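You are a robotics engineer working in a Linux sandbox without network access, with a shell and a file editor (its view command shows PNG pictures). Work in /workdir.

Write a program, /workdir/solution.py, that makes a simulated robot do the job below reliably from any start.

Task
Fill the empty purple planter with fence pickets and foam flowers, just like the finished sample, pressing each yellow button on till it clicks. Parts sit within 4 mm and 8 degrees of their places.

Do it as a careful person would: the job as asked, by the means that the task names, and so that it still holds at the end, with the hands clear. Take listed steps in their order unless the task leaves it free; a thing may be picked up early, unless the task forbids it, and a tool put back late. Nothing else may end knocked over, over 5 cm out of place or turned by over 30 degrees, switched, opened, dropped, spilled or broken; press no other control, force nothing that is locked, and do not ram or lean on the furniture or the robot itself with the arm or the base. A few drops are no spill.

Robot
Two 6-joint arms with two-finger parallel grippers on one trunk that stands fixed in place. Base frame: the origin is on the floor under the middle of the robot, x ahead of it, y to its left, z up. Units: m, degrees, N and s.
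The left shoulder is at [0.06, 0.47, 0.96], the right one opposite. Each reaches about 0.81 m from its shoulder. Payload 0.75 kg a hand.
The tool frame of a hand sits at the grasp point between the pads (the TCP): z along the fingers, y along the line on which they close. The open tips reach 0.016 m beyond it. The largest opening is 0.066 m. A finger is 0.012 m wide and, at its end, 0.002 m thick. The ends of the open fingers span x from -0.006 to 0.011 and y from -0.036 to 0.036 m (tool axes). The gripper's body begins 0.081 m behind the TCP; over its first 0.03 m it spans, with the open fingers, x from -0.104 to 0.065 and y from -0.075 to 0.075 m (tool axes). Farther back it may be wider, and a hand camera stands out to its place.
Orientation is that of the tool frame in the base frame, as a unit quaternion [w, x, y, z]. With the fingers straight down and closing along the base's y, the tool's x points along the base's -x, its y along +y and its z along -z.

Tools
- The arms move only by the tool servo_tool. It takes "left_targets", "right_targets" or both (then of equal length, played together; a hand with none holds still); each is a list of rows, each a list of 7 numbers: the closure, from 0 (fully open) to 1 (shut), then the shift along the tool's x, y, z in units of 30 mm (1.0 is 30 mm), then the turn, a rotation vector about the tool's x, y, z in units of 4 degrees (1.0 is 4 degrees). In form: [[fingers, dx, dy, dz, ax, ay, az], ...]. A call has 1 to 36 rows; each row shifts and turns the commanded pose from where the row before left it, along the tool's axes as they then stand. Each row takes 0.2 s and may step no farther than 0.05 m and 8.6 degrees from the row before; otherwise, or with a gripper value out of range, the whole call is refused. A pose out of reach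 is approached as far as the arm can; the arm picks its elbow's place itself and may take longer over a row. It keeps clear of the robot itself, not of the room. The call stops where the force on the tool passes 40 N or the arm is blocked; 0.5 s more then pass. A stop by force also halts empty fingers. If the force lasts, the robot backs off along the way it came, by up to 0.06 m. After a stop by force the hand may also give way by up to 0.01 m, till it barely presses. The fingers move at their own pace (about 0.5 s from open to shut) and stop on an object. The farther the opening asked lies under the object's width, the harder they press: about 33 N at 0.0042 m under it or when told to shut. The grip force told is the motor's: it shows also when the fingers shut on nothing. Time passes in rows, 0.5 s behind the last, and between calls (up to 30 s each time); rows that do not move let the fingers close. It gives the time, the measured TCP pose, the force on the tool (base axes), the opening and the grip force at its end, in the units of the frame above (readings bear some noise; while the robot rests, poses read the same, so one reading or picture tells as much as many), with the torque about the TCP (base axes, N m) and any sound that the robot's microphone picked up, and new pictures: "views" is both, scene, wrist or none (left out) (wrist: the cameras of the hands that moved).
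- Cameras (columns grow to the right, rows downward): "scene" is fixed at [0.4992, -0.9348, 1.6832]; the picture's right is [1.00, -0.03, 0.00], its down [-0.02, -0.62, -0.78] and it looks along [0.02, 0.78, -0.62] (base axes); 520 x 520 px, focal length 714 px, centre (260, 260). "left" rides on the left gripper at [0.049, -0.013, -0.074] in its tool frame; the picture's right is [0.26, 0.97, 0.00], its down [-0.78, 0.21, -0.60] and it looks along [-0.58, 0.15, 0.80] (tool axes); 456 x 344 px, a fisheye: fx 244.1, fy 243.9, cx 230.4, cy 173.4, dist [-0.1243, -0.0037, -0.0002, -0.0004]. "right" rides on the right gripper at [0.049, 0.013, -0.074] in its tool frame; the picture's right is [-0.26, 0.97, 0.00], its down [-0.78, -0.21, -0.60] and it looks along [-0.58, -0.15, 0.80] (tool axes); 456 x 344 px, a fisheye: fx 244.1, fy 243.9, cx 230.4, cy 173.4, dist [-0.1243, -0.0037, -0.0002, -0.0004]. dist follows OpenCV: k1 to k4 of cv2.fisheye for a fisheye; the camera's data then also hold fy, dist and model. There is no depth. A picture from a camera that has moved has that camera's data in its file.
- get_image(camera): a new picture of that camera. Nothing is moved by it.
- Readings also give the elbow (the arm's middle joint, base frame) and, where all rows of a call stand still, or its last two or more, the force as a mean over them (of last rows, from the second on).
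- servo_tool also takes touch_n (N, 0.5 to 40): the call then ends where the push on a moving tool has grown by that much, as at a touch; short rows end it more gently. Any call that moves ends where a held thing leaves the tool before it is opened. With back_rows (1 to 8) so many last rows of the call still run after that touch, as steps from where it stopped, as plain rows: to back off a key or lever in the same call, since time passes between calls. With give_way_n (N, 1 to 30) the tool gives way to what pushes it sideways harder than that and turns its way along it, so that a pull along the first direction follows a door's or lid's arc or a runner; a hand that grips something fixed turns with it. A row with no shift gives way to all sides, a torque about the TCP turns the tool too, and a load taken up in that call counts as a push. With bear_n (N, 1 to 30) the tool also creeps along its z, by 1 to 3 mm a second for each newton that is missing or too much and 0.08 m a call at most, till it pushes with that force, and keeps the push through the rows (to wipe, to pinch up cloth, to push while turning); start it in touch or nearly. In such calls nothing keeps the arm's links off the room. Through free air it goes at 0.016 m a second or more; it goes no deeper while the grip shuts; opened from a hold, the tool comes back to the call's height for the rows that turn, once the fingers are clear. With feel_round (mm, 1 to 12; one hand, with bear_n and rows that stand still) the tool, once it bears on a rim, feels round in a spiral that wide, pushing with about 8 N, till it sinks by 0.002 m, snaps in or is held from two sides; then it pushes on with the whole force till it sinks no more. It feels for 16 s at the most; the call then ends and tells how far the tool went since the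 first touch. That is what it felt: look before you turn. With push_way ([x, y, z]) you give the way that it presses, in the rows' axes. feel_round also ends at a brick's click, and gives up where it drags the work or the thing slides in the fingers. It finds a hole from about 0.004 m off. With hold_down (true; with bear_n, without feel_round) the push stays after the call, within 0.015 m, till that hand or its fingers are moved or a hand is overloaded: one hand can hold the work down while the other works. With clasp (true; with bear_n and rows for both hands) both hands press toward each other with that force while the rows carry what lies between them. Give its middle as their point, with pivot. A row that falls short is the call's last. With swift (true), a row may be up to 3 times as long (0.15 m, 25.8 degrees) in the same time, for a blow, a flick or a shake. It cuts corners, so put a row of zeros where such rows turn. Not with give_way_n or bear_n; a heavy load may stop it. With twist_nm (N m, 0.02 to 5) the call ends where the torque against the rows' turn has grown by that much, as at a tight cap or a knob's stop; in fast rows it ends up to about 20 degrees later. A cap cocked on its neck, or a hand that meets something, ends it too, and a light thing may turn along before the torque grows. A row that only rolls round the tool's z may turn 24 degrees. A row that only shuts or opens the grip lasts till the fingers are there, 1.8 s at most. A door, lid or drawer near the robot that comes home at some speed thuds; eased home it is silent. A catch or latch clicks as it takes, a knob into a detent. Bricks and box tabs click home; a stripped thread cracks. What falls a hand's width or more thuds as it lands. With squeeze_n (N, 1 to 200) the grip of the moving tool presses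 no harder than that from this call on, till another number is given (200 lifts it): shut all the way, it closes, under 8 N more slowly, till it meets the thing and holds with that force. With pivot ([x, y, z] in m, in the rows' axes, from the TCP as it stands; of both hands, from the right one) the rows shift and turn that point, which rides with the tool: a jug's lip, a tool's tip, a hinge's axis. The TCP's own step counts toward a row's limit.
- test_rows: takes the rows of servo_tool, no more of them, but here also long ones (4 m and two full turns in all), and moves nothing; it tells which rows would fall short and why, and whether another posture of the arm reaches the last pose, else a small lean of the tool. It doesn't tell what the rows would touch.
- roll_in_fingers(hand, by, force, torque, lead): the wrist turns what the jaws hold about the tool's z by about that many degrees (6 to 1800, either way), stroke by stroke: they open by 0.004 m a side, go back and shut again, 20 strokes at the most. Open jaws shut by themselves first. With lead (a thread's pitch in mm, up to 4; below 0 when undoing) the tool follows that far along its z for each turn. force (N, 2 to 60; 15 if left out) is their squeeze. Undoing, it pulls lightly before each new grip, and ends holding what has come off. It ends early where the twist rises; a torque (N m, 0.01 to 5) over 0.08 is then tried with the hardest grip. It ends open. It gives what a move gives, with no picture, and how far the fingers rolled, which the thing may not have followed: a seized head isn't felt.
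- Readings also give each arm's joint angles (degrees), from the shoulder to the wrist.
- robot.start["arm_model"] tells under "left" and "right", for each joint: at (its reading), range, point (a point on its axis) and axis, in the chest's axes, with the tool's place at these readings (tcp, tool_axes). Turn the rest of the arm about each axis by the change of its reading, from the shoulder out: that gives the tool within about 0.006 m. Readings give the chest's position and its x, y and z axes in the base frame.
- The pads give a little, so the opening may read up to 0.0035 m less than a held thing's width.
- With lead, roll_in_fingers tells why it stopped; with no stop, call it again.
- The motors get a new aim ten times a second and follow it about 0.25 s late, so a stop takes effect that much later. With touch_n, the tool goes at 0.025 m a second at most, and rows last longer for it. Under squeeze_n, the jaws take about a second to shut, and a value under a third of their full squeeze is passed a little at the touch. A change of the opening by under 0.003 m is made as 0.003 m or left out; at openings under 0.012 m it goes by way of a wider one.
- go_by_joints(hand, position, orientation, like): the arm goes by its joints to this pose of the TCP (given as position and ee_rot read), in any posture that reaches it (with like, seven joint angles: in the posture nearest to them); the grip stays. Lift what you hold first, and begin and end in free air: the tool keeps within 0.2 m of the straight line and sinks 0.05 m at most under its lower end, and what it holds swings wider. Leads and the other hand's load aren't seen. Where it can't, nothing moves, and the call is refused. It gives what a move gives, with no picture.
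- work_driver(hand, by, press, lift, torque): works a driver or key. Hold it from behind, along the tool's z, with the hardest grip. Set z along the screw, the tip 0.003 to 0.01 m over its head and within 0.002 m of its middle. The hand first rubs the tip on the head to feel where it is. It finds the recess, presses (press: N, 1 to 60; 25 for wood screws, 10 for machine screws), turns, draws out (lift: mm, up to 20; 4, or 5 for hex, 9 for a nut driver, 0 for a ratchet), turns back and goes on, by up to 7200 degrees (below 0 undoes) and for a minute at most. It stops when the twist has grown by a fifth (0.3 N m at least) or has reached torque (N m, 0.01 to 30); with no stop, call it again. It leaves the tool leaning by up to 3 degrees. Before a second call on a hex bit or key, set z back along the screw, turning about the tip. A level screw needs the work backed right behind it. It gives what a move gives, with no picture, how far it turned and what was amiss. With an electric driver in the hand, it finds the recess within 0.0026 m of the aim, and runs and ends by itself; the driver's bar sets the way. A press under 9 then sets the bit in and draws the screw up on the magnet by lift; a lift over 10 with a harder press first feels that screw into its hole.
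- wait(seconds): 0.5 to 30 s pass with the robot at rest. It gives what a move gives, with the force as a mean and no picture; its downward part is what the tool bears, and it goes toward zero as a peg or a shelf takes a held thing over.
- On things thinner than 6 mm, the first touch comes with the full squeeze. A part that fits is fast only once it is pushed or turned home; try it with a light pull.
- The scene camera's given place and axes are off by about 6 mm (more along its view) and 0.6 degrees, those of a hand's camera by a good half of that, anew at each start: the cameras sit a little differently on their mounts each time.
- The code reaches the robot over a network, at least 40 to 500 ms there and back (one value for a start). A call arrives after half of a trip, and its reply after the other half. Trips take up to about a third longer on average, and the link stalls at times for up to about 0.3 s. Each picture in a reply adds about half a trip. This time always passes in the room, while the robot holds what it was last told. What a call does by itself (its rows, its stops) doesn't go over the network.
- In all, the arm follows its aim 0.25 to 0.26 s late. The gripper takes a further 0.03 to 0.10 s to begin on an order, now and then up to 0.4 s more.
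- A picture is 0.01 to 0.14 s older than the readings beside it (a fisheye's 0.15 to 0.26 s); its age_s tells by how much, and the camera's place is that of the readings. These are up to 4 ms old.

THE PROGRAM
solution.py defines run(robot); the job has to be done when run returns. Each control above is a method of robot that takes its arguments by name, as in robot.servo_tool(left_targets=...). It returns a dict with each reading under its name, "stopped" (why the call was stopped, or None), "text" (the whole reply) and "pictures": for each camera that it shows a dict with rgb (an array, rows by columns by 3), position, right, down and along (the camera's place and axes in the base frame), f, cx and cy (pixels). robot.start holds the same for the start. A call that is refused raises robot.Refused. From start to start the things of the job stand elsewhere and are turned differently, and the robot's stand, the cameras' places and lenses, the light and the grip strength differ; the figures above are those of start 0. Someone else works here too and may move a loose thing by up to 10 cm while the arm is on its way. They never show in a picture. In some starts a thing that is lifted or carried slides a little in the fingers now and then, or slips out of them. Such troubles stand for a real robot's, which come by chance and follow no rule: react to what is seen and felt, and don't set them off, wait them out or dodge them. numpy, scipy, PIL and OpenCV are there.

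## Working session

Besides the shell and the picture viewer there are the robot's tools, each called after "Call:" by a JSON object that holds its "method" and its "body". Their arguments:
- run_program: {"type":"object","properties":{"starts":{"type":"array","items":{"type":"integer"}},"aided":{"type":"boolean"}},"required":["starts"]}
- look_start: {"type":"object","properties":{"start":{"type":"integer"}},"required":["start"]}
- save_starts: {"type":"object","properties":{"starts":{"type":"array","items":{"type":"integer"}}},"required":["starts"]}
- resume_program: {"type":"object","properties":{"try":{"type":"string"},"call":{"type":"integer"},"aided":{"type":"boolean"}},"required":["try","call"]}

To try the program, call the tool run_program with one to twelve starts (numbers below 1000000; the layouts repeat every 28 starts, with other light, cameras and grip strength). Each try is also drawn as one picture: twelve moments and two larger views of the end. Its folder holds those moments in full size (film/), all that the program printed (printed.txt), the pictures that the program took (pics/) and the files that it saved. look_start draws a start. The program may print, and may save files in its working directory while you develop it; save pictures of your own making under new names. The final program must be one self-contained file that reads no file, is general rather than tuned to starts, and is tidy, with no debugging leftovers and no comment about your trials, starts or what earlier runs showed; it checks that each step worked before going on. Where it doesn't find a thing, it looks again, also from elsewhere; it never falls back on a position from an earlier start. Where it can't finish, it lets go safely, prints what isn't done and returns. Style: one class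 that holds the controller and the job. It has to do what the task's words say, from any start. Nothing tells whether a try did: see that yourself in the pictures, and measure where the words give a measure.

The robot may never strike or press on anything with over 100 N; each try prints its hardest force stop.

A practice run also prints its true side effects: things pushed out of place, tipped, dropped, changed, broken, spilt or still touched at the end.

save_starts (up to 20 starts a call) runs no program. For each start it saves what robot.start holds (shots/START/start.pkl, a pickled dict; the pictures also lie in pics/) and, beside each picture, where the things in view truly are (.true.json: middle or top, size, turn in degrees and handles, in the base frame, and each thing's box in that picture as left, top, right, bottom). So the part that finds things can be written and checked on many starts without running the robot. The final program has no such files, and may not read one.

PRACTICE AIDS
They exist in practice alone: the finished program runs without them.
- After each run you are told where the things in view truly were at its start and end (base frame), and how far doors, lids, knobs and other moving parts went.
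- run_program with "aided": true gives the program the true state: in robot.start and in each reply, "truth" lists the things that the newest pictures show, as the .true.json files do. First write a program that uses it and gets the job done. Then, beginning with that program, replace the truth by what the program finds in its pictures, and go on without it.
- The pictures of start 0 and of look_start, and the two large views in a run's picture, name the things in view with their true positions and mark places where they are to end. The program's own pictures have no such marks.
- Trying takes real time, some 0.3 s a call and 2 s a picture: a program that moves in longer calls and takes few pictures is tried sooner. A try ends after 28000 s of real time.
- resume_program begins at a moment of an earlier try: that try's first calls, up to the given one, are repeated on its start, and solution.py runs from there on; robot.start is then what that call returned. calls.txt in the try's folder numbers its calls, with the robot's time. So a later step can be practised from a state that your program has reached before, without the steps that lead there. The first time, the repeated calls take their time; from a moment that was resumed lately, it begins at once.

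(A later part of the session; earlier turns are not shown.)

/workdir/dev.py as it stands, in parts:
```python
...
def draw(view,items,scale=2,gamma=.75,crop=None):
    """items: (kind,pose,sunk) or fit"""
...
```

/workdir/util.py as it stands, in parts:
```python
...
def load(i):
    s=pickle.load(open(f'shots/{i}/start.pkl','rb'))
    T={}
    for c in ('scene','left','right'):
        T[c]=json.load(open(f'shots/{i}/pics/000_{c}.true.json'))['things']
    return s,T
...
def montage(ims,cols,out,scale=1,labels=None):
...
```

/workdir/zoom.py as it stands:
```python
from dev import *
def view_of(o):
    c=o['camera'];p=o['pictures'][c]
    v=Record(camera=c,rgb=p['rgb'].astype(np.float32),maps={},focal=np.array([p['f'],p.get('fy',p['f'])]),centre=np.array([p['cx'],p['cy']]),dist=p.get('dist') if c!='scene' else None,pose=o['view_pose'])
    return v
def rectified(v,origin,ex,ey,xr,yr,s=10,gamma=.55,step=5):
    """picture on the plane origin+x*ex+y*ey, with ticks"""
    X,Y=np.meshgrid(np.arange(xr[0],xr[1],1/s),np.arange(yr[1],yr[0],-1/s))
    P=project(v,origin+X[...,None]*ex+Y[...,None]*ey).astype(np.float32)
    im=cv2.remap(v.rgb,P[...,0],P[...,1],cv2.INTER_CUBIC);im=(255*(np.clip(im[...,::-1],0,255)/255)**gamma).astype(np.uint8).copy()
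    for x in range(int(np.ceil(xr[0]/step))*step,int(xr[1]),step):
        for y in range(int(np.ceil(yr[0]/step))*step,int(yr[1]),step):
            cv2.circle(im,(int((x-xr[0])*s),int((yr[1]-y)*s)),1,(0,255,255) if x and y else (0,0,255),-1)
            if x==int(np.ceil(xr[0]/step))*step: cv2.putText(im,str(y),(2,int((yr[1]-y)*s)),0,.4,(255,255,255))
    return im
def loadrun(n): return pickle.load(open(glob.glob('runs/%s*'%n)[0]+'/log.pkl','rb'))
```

```bash
cd /workdir && cat src/30_see.py src/40_plan.py; cat build.py exp/x5.py replay.py
```

```text
    # ------------------------------------------------------------ seeing

    def picture(self, camera, needed=None):
        """A new view from a camera at rest, calibrated on the racks that it shows."""
        reply = self.robot.get_image(camera=camera)
        self.log.append(dict(self.log[-1] if self.log else self.robot.start, **reply))  #DBG
        view = self.make_view(camera, reply["pictures"][camera])
        self.register(view, needed)
        self.log[-1].update(view_pose=view.pose, camera=camera, state=self.state.copy(), racks=[(r.kind, self.pose_of(r), 0) for r in self.racks.values()], parts=[(p.kind, self.pose_of(p), p.sunk) for p in self.parts if p.pose is not None], fits=[])  #DBG
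        return view

    def register(self, view, needed=None):
        """Tracks the racks in a view; one that is needed or in plain sight is searched if it has gone."""
        view.tracked = {}
        for name, rack in sorted(self.racks.items(), key=lambda item: (item[0] != "planter", item[1] is not needed)):
            self.last_fit = None  #DBG
            found = self.track(view, rack)
            if self.last_fit is not None:  #DBG
                self.say("  track", len(self.log) - 1, view.camera, name, found, self.last_fit.share, self.last_fit.count, getattr(self.last_fit, "chi", ""), getattr(self.last_fit, "surprise", np.zeros(6)) * np.r_[1, 1, 1, [1 / DEG] * 3])  #DBG
            middle = project(view, self.pose_of(rack)[:3, 3])
            if found is False and (rack is needed or in_picture(view, middle, 30)):
                found = self.refind(view, rack)
            view.tracked[name] = found

    def look_at(self, hand, point, turn=0.0, needed=None):
        """A view of a point from well above, with the hand turned that many degrees off the arm's line."""
        heading = np.arctan2(*(point - SHOULDERS[hand])[1::-1]) + turn * DEG
        rotation = tool_rotation(heading, 5 * DEG)
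        pose = frame(rotation, point + rotation @ (20, 0, -1) * (1, 1, 0) + (TABLE + 235 - point[2]) * UP)
        pose[:2, 3] += 25 * rotation[:2, 0]
        self.travel(hand, within_reach(hand, pose, point))
        return self.picture(hand, needed)

    def discover_racks(self, views):
        """Adds the racks that are not known yet from the best fits in these views."""
        for name, least in (("planter", 0.85), ("holder", 0.6), ("sample", 0.55)):
            kind = "holder" if name == "holder" else "planter"
            if name in self.racks or name != "planter" and "planter" not in self.racks:
                continue
            found = []
            for view in views:
                self.place_camera(view)
                found += [(fit, view) for fit in self.unclaimed(self.rack_candidates(view, kind)) if fit.share > least]
            found.sort(key=lambda pair: -(pair[0].share - 0.4) * np.sqrt(pair[0].count))
            self.say("discover", name, *["%s %.2f/%d (%d,%d,%d,%d)" % (v.camera, f.share, f.count, *f.pose[:3, 3], yaw_of(f.pose) / DEG) for f, v in found[:5]])  #DBG
            rack = Record(name=name, kind=kind, place=self.PLACE[name])
            if any(self.adopt(view, rack, fit) for fit, view in found[:3]):
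                self.racks[name] = rack

    def evidence(self, views, kind, pose, sunk=0):
        """How much of the outline of a part at about that pose these views bear out."""
        total = 0.0
        for view in views:
            found = best_shift(view, kind, pose, grid(3, 3, 0, step=1.5), view.fingers, sunk)
            total += (found.score - 0.25) * found.weight
        return total

    def add_part(self, kind, spot, sample=False):
        part = Record(kind=kind, carrier=spot.carrier, x=spot.x, pose=spot.pose, sunk=spot.sunk, sample=sample, misses=0)
        self.parts.append(part)
        return part

    def read_sticks(self, views, rack, blossoms=False):
        """Which pickets and stems stand in a rack, from left to right, and the evidence for that."""
        def backing(kind, x):
            spot = self.station(rack, x)
            return self.evidence(views, kind, self.spot_pose(spot), spot.sunk)

        scores = {(kind, x): backing(kind, x) for kinds, row in ((PICKETS, SLOT_X), (STEMS, HOLE_X))
                  for kind in kinds for x in row}
        pickets = max(permutations(2 * list(PICKETS)), key=lambda kinds: sum(map(scores.get, zip(kinds, SLOT_X))))
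        stems = max(permutations(STEMS), key=lambda kinds: sum(map(scores.get, zip(kinds, HOLE_X))))
        self.say("sticks", rack.name, *["%s%d:%d" % (k[0] + k.split()[1][0], x, v) for (k, x), v in scores.items()])  #DBG
        return pickets, stems, scores

    def read_sample(self, views):
        """Sets the goals after the sample."""
        sample = self.racks["sample"]
        pickets, _, scores = self.read_sticks(views, sample)
        flowers = {}
        for x, stem, blossom in product(HOLE_X, STEMS, BLOSSOMS):
            pose = self.spot_pose(self.station(sample, x)) @ flat_pose(0, 0, PARTS[stem][0] - PIN, 0)
            flowers[x, stem, blossom] = pose, self.evidence(views, blossom, pose)
        stems, blossoms = max(product(permutations(STEMS), permutations(BLOSSOMS)),
                              key=lambda pair: sum(flowers[key][1] for key in zip(HOLE_X, *pair)))
        self.goals = [self.goal(kind, x) for kind, x in zip(pickets, SLOT_X)]
        for x, stem, blossom in zip(HOLE_X, stems, blossoms):
            yaw = max(np.arange(-30, 30, 5) * DEG,
                      key=lambda yaw: self.evidence(views, blossom, flowers[x, stem, blossom][0] @ frame(about(2, yaw))))
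            self.say("flower", x, stem, blossom, flowers[x, stem, blossom][1], yaw / DEG, sorted(int(v[1]) for k, v in flowers.items() if k[0] == x)[-2])  #DBG
            self.goals.append(self.goal(stem, x))
            self.goals.append(self.goal(blossom, x, stem, yaw, self.goals[-1]))
            self.goals.append(self.goal("button", x, stem, 0, self.goals[-1]))
        for goal in self.goals:
            self.add_part(goal.kind, Record(**{**vars(goal), "carrier": sample}), sample=True)

    def find_on_table(self, views, kind, count, least=0.3):
        """Spots at which parts of a kind lie that are not yet accounted for, the likeliest first."""
        for view in views:
            self.place_camera(view)
        screens = [self.screens(view, racks=True) for view in views]
        response = table_response(views, screens, kind).reshape(-1, 4)
        for ghost, place in self.ghosts:
            if ghost == kind:
                response[np.linalg.norm(response[:, :2] - place, axis=1) < 12, 2] = 0
        spots = []
        while len(spots) < count:
            x, y, score, yaw = response[np.argmax(response[:, 2])]
            self.say("table", kind, x, y, score)  #DBG
            if score < least:
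                break
            response[np.linalg.norm(response[:, :2] - (x, y), axis=1) < 16, 2] = 0
            yaws = np.arange(0, 60, 10) * DEG if kind in BLOSSOMS else (yaw, yaw + np.pi) if kind in STICKS else (0,)
            pose = max((lying_pose(kind, x, y, yaw) for yaw in yaws), key=lambda pose: self.evidence(views, kind, pose))
            spots.append(Record(carrier=None, x=None, pose=pose, sunk=0))
        return spots

    def tour(self):
        """Views of the whole work area from both hands and from the fixed camera."""
        views = []
        for hand, stops in (("right", ((-160, 0), (60, 20), (-40, -35))), ("left", ((80, 0), (130, 40), (340, 0)))):
            for y, turn in stops:
                views.append(self.look_at(hand, np.array([400.0, y, TABLE + 30]), turn))
                self.calibrate_mount(views[-1])
                if "planter" not in self.racks:
                    self.discover_racks(views[-1:])
        self.travel("left", PARKING["left"])
        return views + [self.picture("scene")]

    def survey(self):
        """Finds the racks, what stands in them and what lies on the table."""
        views = [self.make_view(camera, self.robot.start["pictures"][camera]) for camera in HANDS]
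        for view in views:
            self.calibrate_mount(view)
        views += self.tour()
        self.discover_racks(views)
        if len(self.racks) < 3:
            views = self.tour()
            self.discover_racks(views)
        if len(self.racks) < 3:
            raise RuntimeError("the planter, the sample or the holder can't be found")
        for view in views:
            self.place_camera(view)
        self.read_sample(views)
        holder = self.racks["holder"]
        pickets, stems, _ = self.read_sticks(views, holder)
        for kind, x in zip(pickets + stems, SLOT_X + HOLE_X):
            self.add_part(kind, self.station(holder, x))
        for kind, count in [(blossom, 1) for blossom in BLOSSOMS] + [("button", 3)]:
            spots = self.find_on_table(views, kind, count)
            self.find_on_table(views, kind, count + 1, -1)  #DBG
            for spot in spots + [Record(carrier=None, x=None, pose=None, sunk=0)] * (count - len(spots)):
                self.add_part(kind, spot)
        places = [self.pose_of(part)[:2, 3] for part in self.parts if part.pose is not None]
        self.area = cv2.convexHull(np.float32(places))

    # ------------------------------------------------------------ planning

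    @staticmethod
    def station(rack, x):
        """The spot that a stick takes in a rack's hole or slot."""
        shape = RACKS[rack.kind]
        y, depth = (shape.hole_y, shape.hole_depth) if x in HOLE_X else (shape.slot_y, shape.slot_depth)
        return Record(carrier=rack, x=x, pose=frame(origin=(x, y, -depth)), sunk=depth)

    def goal(self, kind, x, stem=None, yaw=0.0, below=None):
        """The spot that a part takes in the finished planter, on top of the goal below it."""
        spot = self.station(self.racks["planter"], x)
        spot.kind, spot.below, spot.part, spot.tries = kind, below, None, 0
        if stem:
            height = PARTS[stem][0] - PIN + (PARTS[below.kind][0] if kind == "button" else 0)
            spot.pose, spot.sunk = spot.pose @ flat_pose(0, 0, height, yaw), 0
        return spot

    def spot_pose(self, spot):
        return self.carrier_pose(spot.carrier) @ spot.pose

    def relay_spots(self, kind):
        """Where a part could be set down for the other hand or for another grasp."""
        row = SLOT_X if kind in PICKETS else HOLE_X if kind in STEMS else ()
        spots = [self.station(self.racks[name], x) for name in ("holder", "planter") for x in row]
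        yaws = np.arange(8) * np.pi / 4 if kind in STICKS else [0]
        for x, y in self.free_patches(PARTS[kind][0] / 2 + 10 if kind in STICKS else 38):
            spots += [Record(carrier=None, x=None, pose=lying_pose(kind, x, y, yaw), sunk=0) for yaw in yaws]
        return spots

    def free_patches(self, radius):
        """Points on the table, among the things of the job, with nothing known within that radius."""
        points = grid(200, 400, 0, step=10) + (400, 50, TABLE)
        margins = np.array([cv2.pointPolygonTest(self.area, point, True) for point in points[:, :2].tolist()]) + 25
        for rack in self.racks.values():
            margins = np.minimum(margins, gaps_to_rack(points, rack.kind, self.pose_of(rack)))
        for part in self.parts:
            if part.carrier is None and part.pose is not None:
                balls = bulk_of(part.kind, part.pose)
                margins = np.minimum(margins, np.min(np.linalg.norm(points[:, None] - balls[:, :3], axis=2) - balls[:, 3], 1))
        patches = []
        for index in np.argsort(abs(points[:, 1]) + 0.5 * abs(points[:, 0] - 320) - np.minimum(margins, radius + 30)):
            if margins[index] > radius and all(np.linalg.norm(points[index, :2] - other) > 60 for other in patches):
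                patches.append(points[index, :2])
        return patches[:5]

    def obstacles(self):
        """All parts where they are and all goals as if filled; each is a list of balls."""
        things = [part for part in self.parts if part.pose is not None and part.carrier not in HANDS]
        things += [goal for goal in self.goals if goal.part is None]
        return Record(things=things, balls=[bulk_of(thing.kind, self.spot_pose(thing)) for thing in things])

    def rate_spot(self, kind, spot, obstacles, grasps, placing):
        """What each hand, grasp and spin of the part cost at a spot, and their gaps to the obstacles."""
        pose = self.spot_pose(spot)
        tools = pose @ spins_of(kind)[None] @ np.array([option.pose for option in grasps])[:, None]
        lift = (spot.sunk or PIN) + 8
        cost = np.array([np.maximum(posture_cost(joints_for(hand, tools)),
                                    posture_cost(joints_for(hand, shifted(tools, lift * UP)))) for hand in HANDS])
        if placing and spot.sunk:  # the hand's camera has to see the stick's foot
            feet = np.array([invert(option.pose)[:3, 3] for option in grasps])
            cost[:, feet[:, 0] - 49 > 0.06 * (feet[:, 2] + 74)] = np.inf
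        which = np.nonzero(np.isfinite(cost).any(0))
        tools, openings = tools[which], np.array([option.opening for option in grasps])[which[0]]
        points = np.array([apply(tool, hand_points(opening)) for tool, opening in zip(tools, openings)])
        points = points.reshape(len(tools), len(hand_points(0)), 3)
        fixed = np.where(points[:, :4, 2].min(1) < TABLE - 2.5, 0, points[:, 8:, 2].min(1) - TABLE)
        for rack in self.racks.values():
            fixed = np.minimum(fixed, gaps_to_rack(points, rack.kind, self.pose_of(rack)).min(1))
        # The far side of the desk is cluttered and the robot's own frame is on the near side.
        ahead = np.where(points[..., 2] < SAFE_HEIGHT, points[..., 0], pose[0, 3])
        beyond = np.maximum(ahead.max(1) - max(490, pose[0, 3] + 25), 0) + np.maximum(215 - ahead.min(1), 0)
        cost[:, which[0], which[1]] += 2 * (beyond / 25) ** 2
        gaps = np.full((len(tools), len(obstacles.things)), np.inf)
        for column, (thing, balls) in enumerate(zip(obstacles.things, obstacles.balls)):
            same_flower = spot.x is not None and thing.carrier is spot.carrier and thing.x == spot.x
            near = np.linalg.norm(balls[:, :2] - pose[:2, 3], axis=1).min() < 260
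            if near and len(tools) and thing is not spot and not same_flower:
                distances = gaps_to_hand(apply(invert(tools), balls[:, :3]), openings[:, None])
                gaps[:, column] = np.min(distances - balls[:, 3], 1)
        return Record(cost=cost + np.array([option.cost for option in grasps])[:, None], which=which, gaps=gaps, fixed=fixed)

    @staticmethod
    def spot_costs(rating, present):
        """The costs by hand, grasp and spin while those obstacles are present."""
        cost = rating.cost.copy()
        gaps = np.minimum(rating.gaps[:, present].min(1, initial=np.inf), rating.fixed)
        cost[:, rating.which[0], rating.which[1]] += crowding(gaps)
        return cost

    def route(self, part, goal, present, search):
        """The cheapest way to a goal, by way of relay spots if need be: its cost and its first move."""
        def costs(spot, placing):
            key = (id(spot), part.kind, placing and bool(spot.sunk))
            if key not in search.ratings:
                search.ratings[key] = self.rate_spot(part.kind, spot, search.obstacles, grasps_of(part.kind), placing)
            return self.spot_costs(search.ratings[key], present)

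        def taken(spot):
            return spot.x is not None and any(thing.carrier is spot.carrier and thing.x == spot.x and thing.kind in STICKS
                                              for thing, here in zip(search.obstacles.things, present) if here)

        if part.kind in STICKS and taken(goal):
            return np.inf, None
        spots = [part, goal]
        for extra in ("stations", "table"):
            picks = np.array([costs(spot, False) for spot in spots])
            picks[0] += part.misses
            places = np.array([costs(spot, True) for spot in spots[1:]])
            moves = picks.min(3)[:, None] + places.min(3)[None]
            risks = [10 if spot.sunk or part.kind not in STICKS else 22 for spot in spots[1:]]
            legs = moves.min((2, 3)) + risks
            onward = np.r_[0, np.full(len(spots) - 2, np.inf)]
            for _ in range(3):
                onward = np.minimum(onward, (legs[1:] + onward).min(1))
            first = np.argmin(legs[0] + onward)
            total = legs[0, first] + onward[first]
            if total < 24 + 26 * (len(spots) > 2) or len(spots) > 2 and extra == "table":
                break
            if part.kind not in search.relays:
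                search.relays[part.kind] = self.relay_spots(part.kind)
            spots = spots[:2] + [spot for spot in search.relays[part.kind] if not taken(spot)]
        side, option = np.unravel_index(np.argmin(moves[0, first]), moves.shape[2:])
        turn = np.argmin(picks[0, side, option])
        return total, Record(part=part, goal=goal, spot=spots[1 + first], hand=HANDS[side], grasp=grasps_of(part.kind)[option],
                             spin=spins_of(part.kind)[turn], choice=(side, option, turn), cost=total)

    def plan(self):
        """Orders the open goals so that the hands have room, pickets first if possible; a list of moves."""
        obstacles = self.obstacles()
        search = Record(obstacles=obstacles, ratings={}, relays={})
        column = {id(thing): index for index, thing in enumerate(obstacles.things)}
        spare = [part for part in self.spare_parts() if id(part) in column]
        goals = [goal for goal in self.goals if goal.part is None and goal.tries < 6]
        beam = [(0.0, np.array([not hasattr(thing, "below") for thing in obstacles.things]), [])]
        while True:
            longer = {}
            for cost, present, moves in beam:
                ready = [goal for goal in goals if not present[column[id(goal)]]
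                         and (goal.below is None or goal.below.part or present[column[id(goal.below)]])]
                fence_open = any(goal.kind in PICKETS for goal in ready)
                for goal, part in product(ready, spare):
                    if part.kind != goal.kind or not present[column[id(part)]]:
                        continue
                    after = present.copy()
                    after[column[id(part)]] = False
                    step, move = self.route(part, goal, after, search)
                    after[column[id(goal)]] = True
                    total = cost + step + 4 * (fence_open and goal.kind not in PICKETS)
                    if total < longer.get(after.tobytes(), (np.inf,))[0]:
                        longer[after.tobytes()] = (total, after, moves + [move])
            if not longer:
                return min(beam, key=lambda entry: entry[0])[2]
            # Keep the cheapest way to each set of filled goals.
            filled = [column[id(goal)] for goal in goals]
            best = {entry[1][filled].tobytes(): entry for entry in sorted(longer.values(), key=lambda entry: -entry[0])}
            beam = list(best.values())

    def spare_parts(self):
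        return [part for part in self.parts if not part.sample and not any(goal.part is part for goal in self.goals)]
import sys,glob,re
args=sys.argv[1:]
final='final' in args;extra=[a for a in args if a.endswith('.py')]
files=sorted(glob.glob('/workdir/src/[0-9]*.py'))
if extra: files=[f for f in files if not f.endswith('99_run.py')]
s=''.join(open(f).read() for f in files+extra)
if final: s=''.join(l for l in s.splitlines(True) if '#DBG' not in l)
open('/workdir/solution.py','w').write(s);compile(s,'solution.py','exec');print(len(s.splitlines()),'lines')

    def check_hold(self,hand): pass
def run(robot):
    j=PlanterJob(robot);t=time.time()
    try: j.survey()
    except Exception: traceback.print_exc()
    j.say('cpu',time.process_time(),time.time()-t)
    pickle.dump(j.log,open('log.pkl','wb'));pickle.dump(dict(robot.start),open('start.pkl','wb'))
from zoom import *
class Fake:
    class Refused(Exception): pass
    def __init__(s,run):
        d=glob.glob('runs/%s*'%run)[0];s.L=pickle.load(open(d+'/log.pkl','rb'));s.start=pickle.load(open(d+'/start.pkl','rb'));s.n=0
    def next(s,pic):
        o=s.L[s.n];s.n+=1;assert ('view_pose' in o)==pic,(s.n,pic);return o
    def servo_tool(s,**k): return s.next(False)
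    def get_image(s,**k): return s.next(True)
```

View /workdir/start0/pics/000_scene.png

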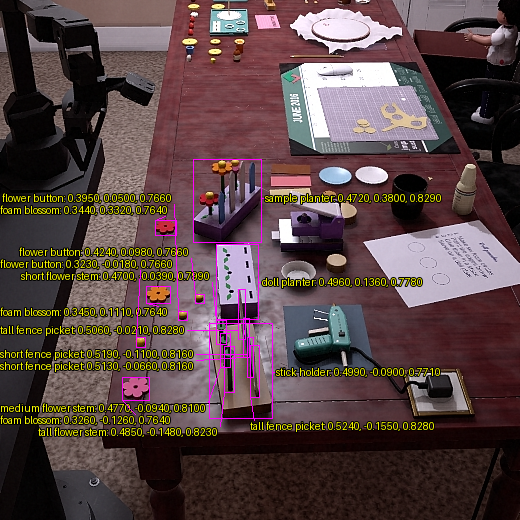

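```bash
cd /workdir && cat show.py zoom.py dev.py t3.py util.py; ls runs; cat runs/014_start8/dbg.txt | cut -c1-200
```

```text
"""show.py run t0 t1 [cols scale overlay cams]"""
from dev import *
run=glob.glob('runs/%s*'%sys.argv[1])[0];t0,t1=float(sys.argv[2]),float(sys.argv[3])
opt=dict(a.split('=') for a in sys.argv[4:])
L=pickle.load(open(run+'/log.pkl','rb'));ims=[];lab=[]
for n,o in enumerate(L):
    if 'view_pose' not in o or not t0<=o['t']<=t1: continue
    c=o['camera']
    if c[0] not in opt.get('cam','lrs'): continue
    p=o['pictures'][c]
    v=Record(camera=c,rgb=p['rgb'].astype(np.float32),focal=np.array([p['f'],p.get('fy',p['f'])]),centre=np.array([p['cx'],p['cy']]),dist=p.get('dist') if c!='scene' else None,pose=o['view_pose'])
    its=[]
    if opt.get('o','1')=='1':
        its=list(o['parts'])
        for name,k in(('planter','planter'),('holder','holder'),('sample','planter')):
            x,y,a=o['state'][PlanterJob.PLACE[name]];its.append((k,flat_pose(x,y,TABLE+RACKS[k].size[2],a),0))
    crop=[float(x) for x in opt['crop'].split(',')] if 'crop' in opt else None
    ims.append(draw(v,its,int(opt.get('s',1)),crop=crop));lab.append('%d t%.0f'%(n,o['t']))
k=int(opt.get('every',1));ims=ims[::k][:int(opt.get('n',12))];lab=lab[::k]
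util.montage(ims,int(opt.get('c',4)),'v/a.png',labels=lab);print(len(ims))
from dev import *
def view_of(o):
    c=o['camera'];p=o['pictures'][c]
    v=Record(camera=c,rgb=p['rgb'].astype(np.float32),maps={},focal=np.array([p['f'],p.get('fy',p['f'])]),centre=np.array([p['cx'],p['cy']]),dist=p.get('dist') if c!='scene' else None,pose=o['view_pose'])
    return v
def rectified(v,origin,ex,ey,xr,yr,s=10,gamma=.55,step=5):
    """picture on the plane origin+x*ex+y*ey, with ticks"""
    X,Y=np.meshgrid(np.arange(xr[0],xr[1],1/s),np.arange(yr[1],yr[0],-1/s))
    P=project(v,origin+X[...,None]*ex+Y[...,None]*ey).astype(np.float32)
    im=cv2.remap(v.rgb,P[...,0],P[...,1],cv2.INTER_CUBIC);im=(255*(np.clip(im[...,::-1],0,255)/255)**gamma).astype(np.uint8).copy()
    for x in range(int(np.ceil(xr[0]/step))*step,int(xr[1]),step):
        for y in range(int(np.ceil(yr[0]/step))*step,int(yr[1]),step):
            cv2.circle(im,(int((x-xr[0])*s),int((yr[1]-y)*s)),1,(0,255,255) if x and y else (0,0,255),-1)
            if x==int(np.ceil(xr[0]/step))*step: cv2.putText(im,str(y),(2,int((yr[1]-y)*s)),0,.4,(255,255,255))
    return im
def loadrun(n): return pickle.load(open(glob.glob('runs/%s*'%n)[0]+'/log.pkl','rb'))
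import glob,pickle,json,sys,os,time
import numpy as np,cv2,util
np.set_printoptions(precision=2,suppress=True,linewidth=200)
def source(extra=()):
    return ''.join(open(f).read() for f in sorted(glob.glob('/workdir/src/[0-9]*.py'))+list(extra))
open('/workdir/lib.py','w').write(source())
from lib import *
PlanterJob.say=lambda self,*w:print(*[np.round(x,2) if isinstance(x,(np.ndarray,float)) else x for x in w])
def draw(view,items,scale=2,gamma=.75,crop=None):
    """items: (kind,pose,sunk) or fit"""
    im=cv2.resize((255*(view.rgb[...,::-1]/255.)**gamma).astype(np.uint8),None,fx=scale,fy=scale,interpolation=cv2.INTER_CUBIC)
    def dot(p,c):
        x,y=np.round((p+.5)*scale-.5).astype(int)
        if 0<=x<im.shape[1] and 0<=y<im.shape[0]: cv2.circle(im,(int(x),int(y)),1 if scale>2 else 0,c,-1) if scale!=2 else cv2.rectangle(im,(int(x),int(y)),(int(x)+1,int(y)+1),c,-1)
    for it in items:
        if isinstance(it,tuple):
            for p in project(view,edge_points(view,*it)[0]): dot(p,(0,255,255))
        elif hasattr(it,'dbg'):
            t,seen,m,e=it.dbg
            for p,s,k in zip(t,seen,m): dot(p,(0,255,0) if k else (0,0,255) if s else (255,0,255))
    if crop is not None:
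        x0,y0,x1,y1=[int(max(0,c)*scale) for c in crop];im=im[y0:y1,x0:x1]
    return im
def job_at(start): return PlanterJob(Record(start=start))
from dev import *
def truth_job(i):
    s,T=util.load(i);j=job_at(s);th=T['scene'] if isinstance(T['scene'],list) else T['scene']['things']
    D={}
    for c in T:
        for t in (T[c] if isinstance(T[c],list) else T[c]['things']): D[(t['name'],tuple(t['centre']))]=t
    th=list(D.values());by=lambda n:[t for t in th if t['name']==n]
    med=by('medium flower stem')[0]
    for name,key in(('planter','doll planter'),('holder','stick holder'),('sample','sample planter')):
        if by(key): t=by(key)[0];st=t['centre'][0]*1e3,t['centre'][1]*1e3,t['yaw']*DEG
        elif name=='holder': a=med['yaw']*DEG;st=(*(np.array(med['centre'][:2])*1e3+about(2,a)[:2,1]*22),a)
        else: st=(420,400,-90*DEG)
        j.racks[name]=Record(name=name,kind='holder' if name=='holder' else 'planter');j.state[j.PLACE[name]]=st
    H=j.racks['holder'];j.parts=[]
    def add(kind,spot,sample=False): j.parts.append(Record(kind=kind,carrier=spot.carrier,pose=spot.pose,sunk=spot.sunk,x=spot.x,sample=sample,misses=0))
    for x,k in zip(SLOT_X,('tall','short','short','tall')): add(k+' picket',j.station(H,x));j.parts[-1].pose=j.parts[-1].pose@frame(about(0,4*DEG))
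    for x,k in zip(HOLE_X,('short','medium','tall')): add(k+' stem',j.station(H,x))
    for t,k in zip(by('foam blossom'),('pink','orange','red')): add(k+' blossom',Record(carrier=None,x=None,sunk=0,pose=flat_pose(t['centre'][0]*1e3,t['centre'][1]*1e3,TABLE,t['yaw']*DEG)))
    for t in by('flower button'): add('button',Record(carrier=None,x=None,sunk=0,pose=flat_pose(t['centre'][0]*1e3,t['centre'][1]*1e3,TABLE,0)))
    G=[j.goal(k+' picket',x) for x,k in zip(SLOT_X,('short','tall','tall','short'))]
    for x,k,c in zip(HOLE_X,('medium','tall','short'),('pink','orange','red')):
        G.append(j.goal(k+' stem',x));G.append(j.goal(c+' blossom',x,k+' stem',0,G[-1]));G.append(j.goal('button',x,k+' stem',0,G[-1]))
    for g in G: g.tries=0;add(g.kind,Record(carrier=j.racks['sample'],x=g.x,sunk=g.sunk,pose=g.pose),True)
    j.goals=G
    j.area=cv2.convexHull(np.float32([j.pose_of(p)[:2,3] for p in j.parts]))
    return j
def short(m):
    g=m.grasp;t=np.arccos(-g.pose[2,2])/DEG
    return '%s%s%s:%s%d/%d%s=%.0f'%(m.part.kind[0],m.part.kind.split()[-1][:2],'%+d'%m.goal.x,m.hand[0].upper(),t+.5,g.width,'' if m.spot is m.goal else '>'+(m.spot.carrier.name[0]+'%+d'%m.spot.x if m.spot.carrier else 'T'),m.cost)
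if __name__=='__main__':
  for i in map(int,sys.argv[1:]):
    j=truth_job(i);t=time.time();M=j.plan();print(i,len(M),'%.1fs'%(time.time()-t),' '.join(map(short,M)))
import pickle,json,numpy as np,cv2
def load(i):
    s=pickle.load(open(f'shots/{i}/start.pkl','rb'))
    T={}
    for c in ('scene','left','right'):
        T[c]=json.load(open(f'shots/{i}/pics/000_{c}.true.json'))['things']
    return s,T
def proj(p,P):
    P=np.atleast_2d(P)-np.array(p['position'])
    x=P@np.array(p['right']);y=P@np.array(p['down']);z=P@np.array(p['along'])
    if p.get('model')=='fisheye':
        r=np.hypot(x,y);th=np.arctan2(r,z);k=p['dist']
        td=th*(1+k[0]*th**2+k[1]*th**4+k[2]*th**6+k[3]*th**8)
        s=td/np.maximum(r,1e-9)
        return np.stack([p['cx']+p['f']*x*s,p['cy']+p['fy']*y*s],1)
    return np.stack([p['cx']+p['f']*x/z,p['cy']+p['f']*y/z],1)
def montage(ims,cols,out,scale=1,labels=None):
    ims=[cv2.resize(np.ascontiguousarray(i),None,fx=scale,fy=scale,interpolation=cv2.INTER_CUBIC) if scale!=1 else np.ascontiguousarray(i).copy() for i in ims]
    H=max(i.shape[0] for i in ims);W=max(i.shape[1] for i in ims)
    ims=[cv2.copyMakeBorder(i,0,H-i.shape[0],0,W-i.shape[1],cv2.BORDER_CONSTANT) for i in ims]
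    if labels:
        for i,l in zip(ims,labels): cv2.putText(i,str(l),(3,14),0,0.5,(0,255,255),1)
    while len(ims)%cols: ims.append(ims[0]*0)
    cv2.imwrite(out,np.vstack([np.hstack(ims[i:i+cols]) for i in range(0,len(ims),cols)]))
003_start17
004_start12
005_start12
005_start21
006_start9
007_start0
008_start4
009_start4
010_start4
011_start4
012_start4
013_start4
014_start1
014_start12
014_start18
014_start8
8 discover planter
12 discover planter
16 discover planter
26 discover planter left 0.97/204 (429,97,789,-91)
26 discover holder
26 discover sample
31   track 11 left planter True 0.98 206 1.3 [ 1.09 -0.37  0.58 -0.49 -0.18 -0.07]
34   track 13 left planter None 0.0 0  [0. 0. 0. 0. 0. 0.]
37 discover holder scene 0.74/127 (456,-139,789,-89) right 0.72/89 (488,-126,793,-88) right 0.65/80 (482,-128,797,-90) right 0.63/83 (491,-132,793,-89)
37 discover sample left 0.78/114 (415,315,793,-72) left 0.69/163 (415,313,797,-73) right 0.79/63 (416,291,797,-74)
37 sticks sample sp-67:-10 sp-22:-19 sp22:-18 sp67:-4 tp-67:-14 tp-22:-15 tp22:2 tp67:-18 ss-55:-13 ss0:-11 ss55:-15 ms-55:-21 ms0:-19 ms55:-20 ts-55:-25 ts0:-26 ts55:-27
37 flower -55 medium stem pink blossom 2.09 -15.0 -10
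37 flower 0 tall stem orange blossom -2.28 -5.0 -14
37 flower 55 short stem red blossom 5.44 0.0 -20
37 sticks holder sp-67:-27 sp-22:-14 sp22:-8 sp67:-17 tp-67:-9 tp-22:-19 tp22:-23 tp67:-15 ss-55:-6 ss0:-8 ss55:-7 ms-55:-14 ms0:0 ms55:-6 ts-55:-21 ts0:-7 ts55:0
37 table red blossom 298.0 244.0 0.85
37 table red blossom 298.0 244.0 0.85
37 table red blossom 282.0 244.0 0.26
37 table orange blossom 302.0 88.0 0.68
37 table orange blossom 302.0 88.0 0.68
37 table orange blossom 652.0 428.0 0.56
37 table pink blossom 398.0 -66.0 0.73
37 table pink blossom 398.0 -66.0 0.73
37 table pink blossom 398.0 -50.0 0.46
37 table button 306.0 12.0 0.62
37 table button 304.0 -138.0 0.56
37 table button 314.0 -32.0 0.54
37 table button 306.0 12.0 0.62
37 table button 304.0 -138.0 0.56
37 table button 314.0 -32.0 0.54
37 table button 510.0 -192.0 0.23
37 cpu 10.87 32.88
```

```bash
cd /workdir && cat > show.py <<'EOF'
"""show.py run t0 t1 [c=cols s=scale o=overlay cam=lrs n=count crop=x0,y0,x1,y1 i=log indices f=1 (fits)]"""
from dev import *
run=glob.glob('runs/%s*'%sys.argv[1])[0];t0,t1=float(sys.argv[2]),float(sys.argv[3])
opt=dict(a.split('=') for a in sys.argv[4:])
L=pickle.load(open(run+'/log.pkl','rb'));ims=[];lab=[]
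for n,o in enumerate(L):
    if 'view_pose' not in o or not t0<=o['t']<=t1: continue
    if 'i' in opt and str(n) not in opt['i'].split(','): continue
    c=o['camera']
    if c[0] not in opt.get('cam','lrs'): continue
    p=o['pictures'][c]
    v=Record(camera=c,rgb=p['rgb'].astype(np.float32),focal=np.array([p['f'],p.get('fy',p['f'])]),centre=np.array([p['cx'],p['cy']]),dist=p.get('dist') if c!='scene' else None,pose=o['view_pose'])
    its=[]
    if opt.get('o','1')=='1': its=list(o['parts'])+list(o['racks'])
    if opt.get('o','1')=='2': its=list(o['fits'])
    crop=[float(x) for x in opt['crop'].split(',')] if 'crop' in opt else None
    ims.append(draw(v,its,int(opt.get('s',1)),crop=crop));lab.append('%d t%.0f'%(n,o['t']))
k=int(opt.get('every',1));ims=ims[::k][:int(opt.get('n',12))];lab=lab[::k]
util.montage(ims,int(opt.get('c',4)),'v/a.png',labels=lab);print(len(ims))
EOF
python3 show.py 014_start8 0 100 c=3 o=0 n=6
```

```text
6
```

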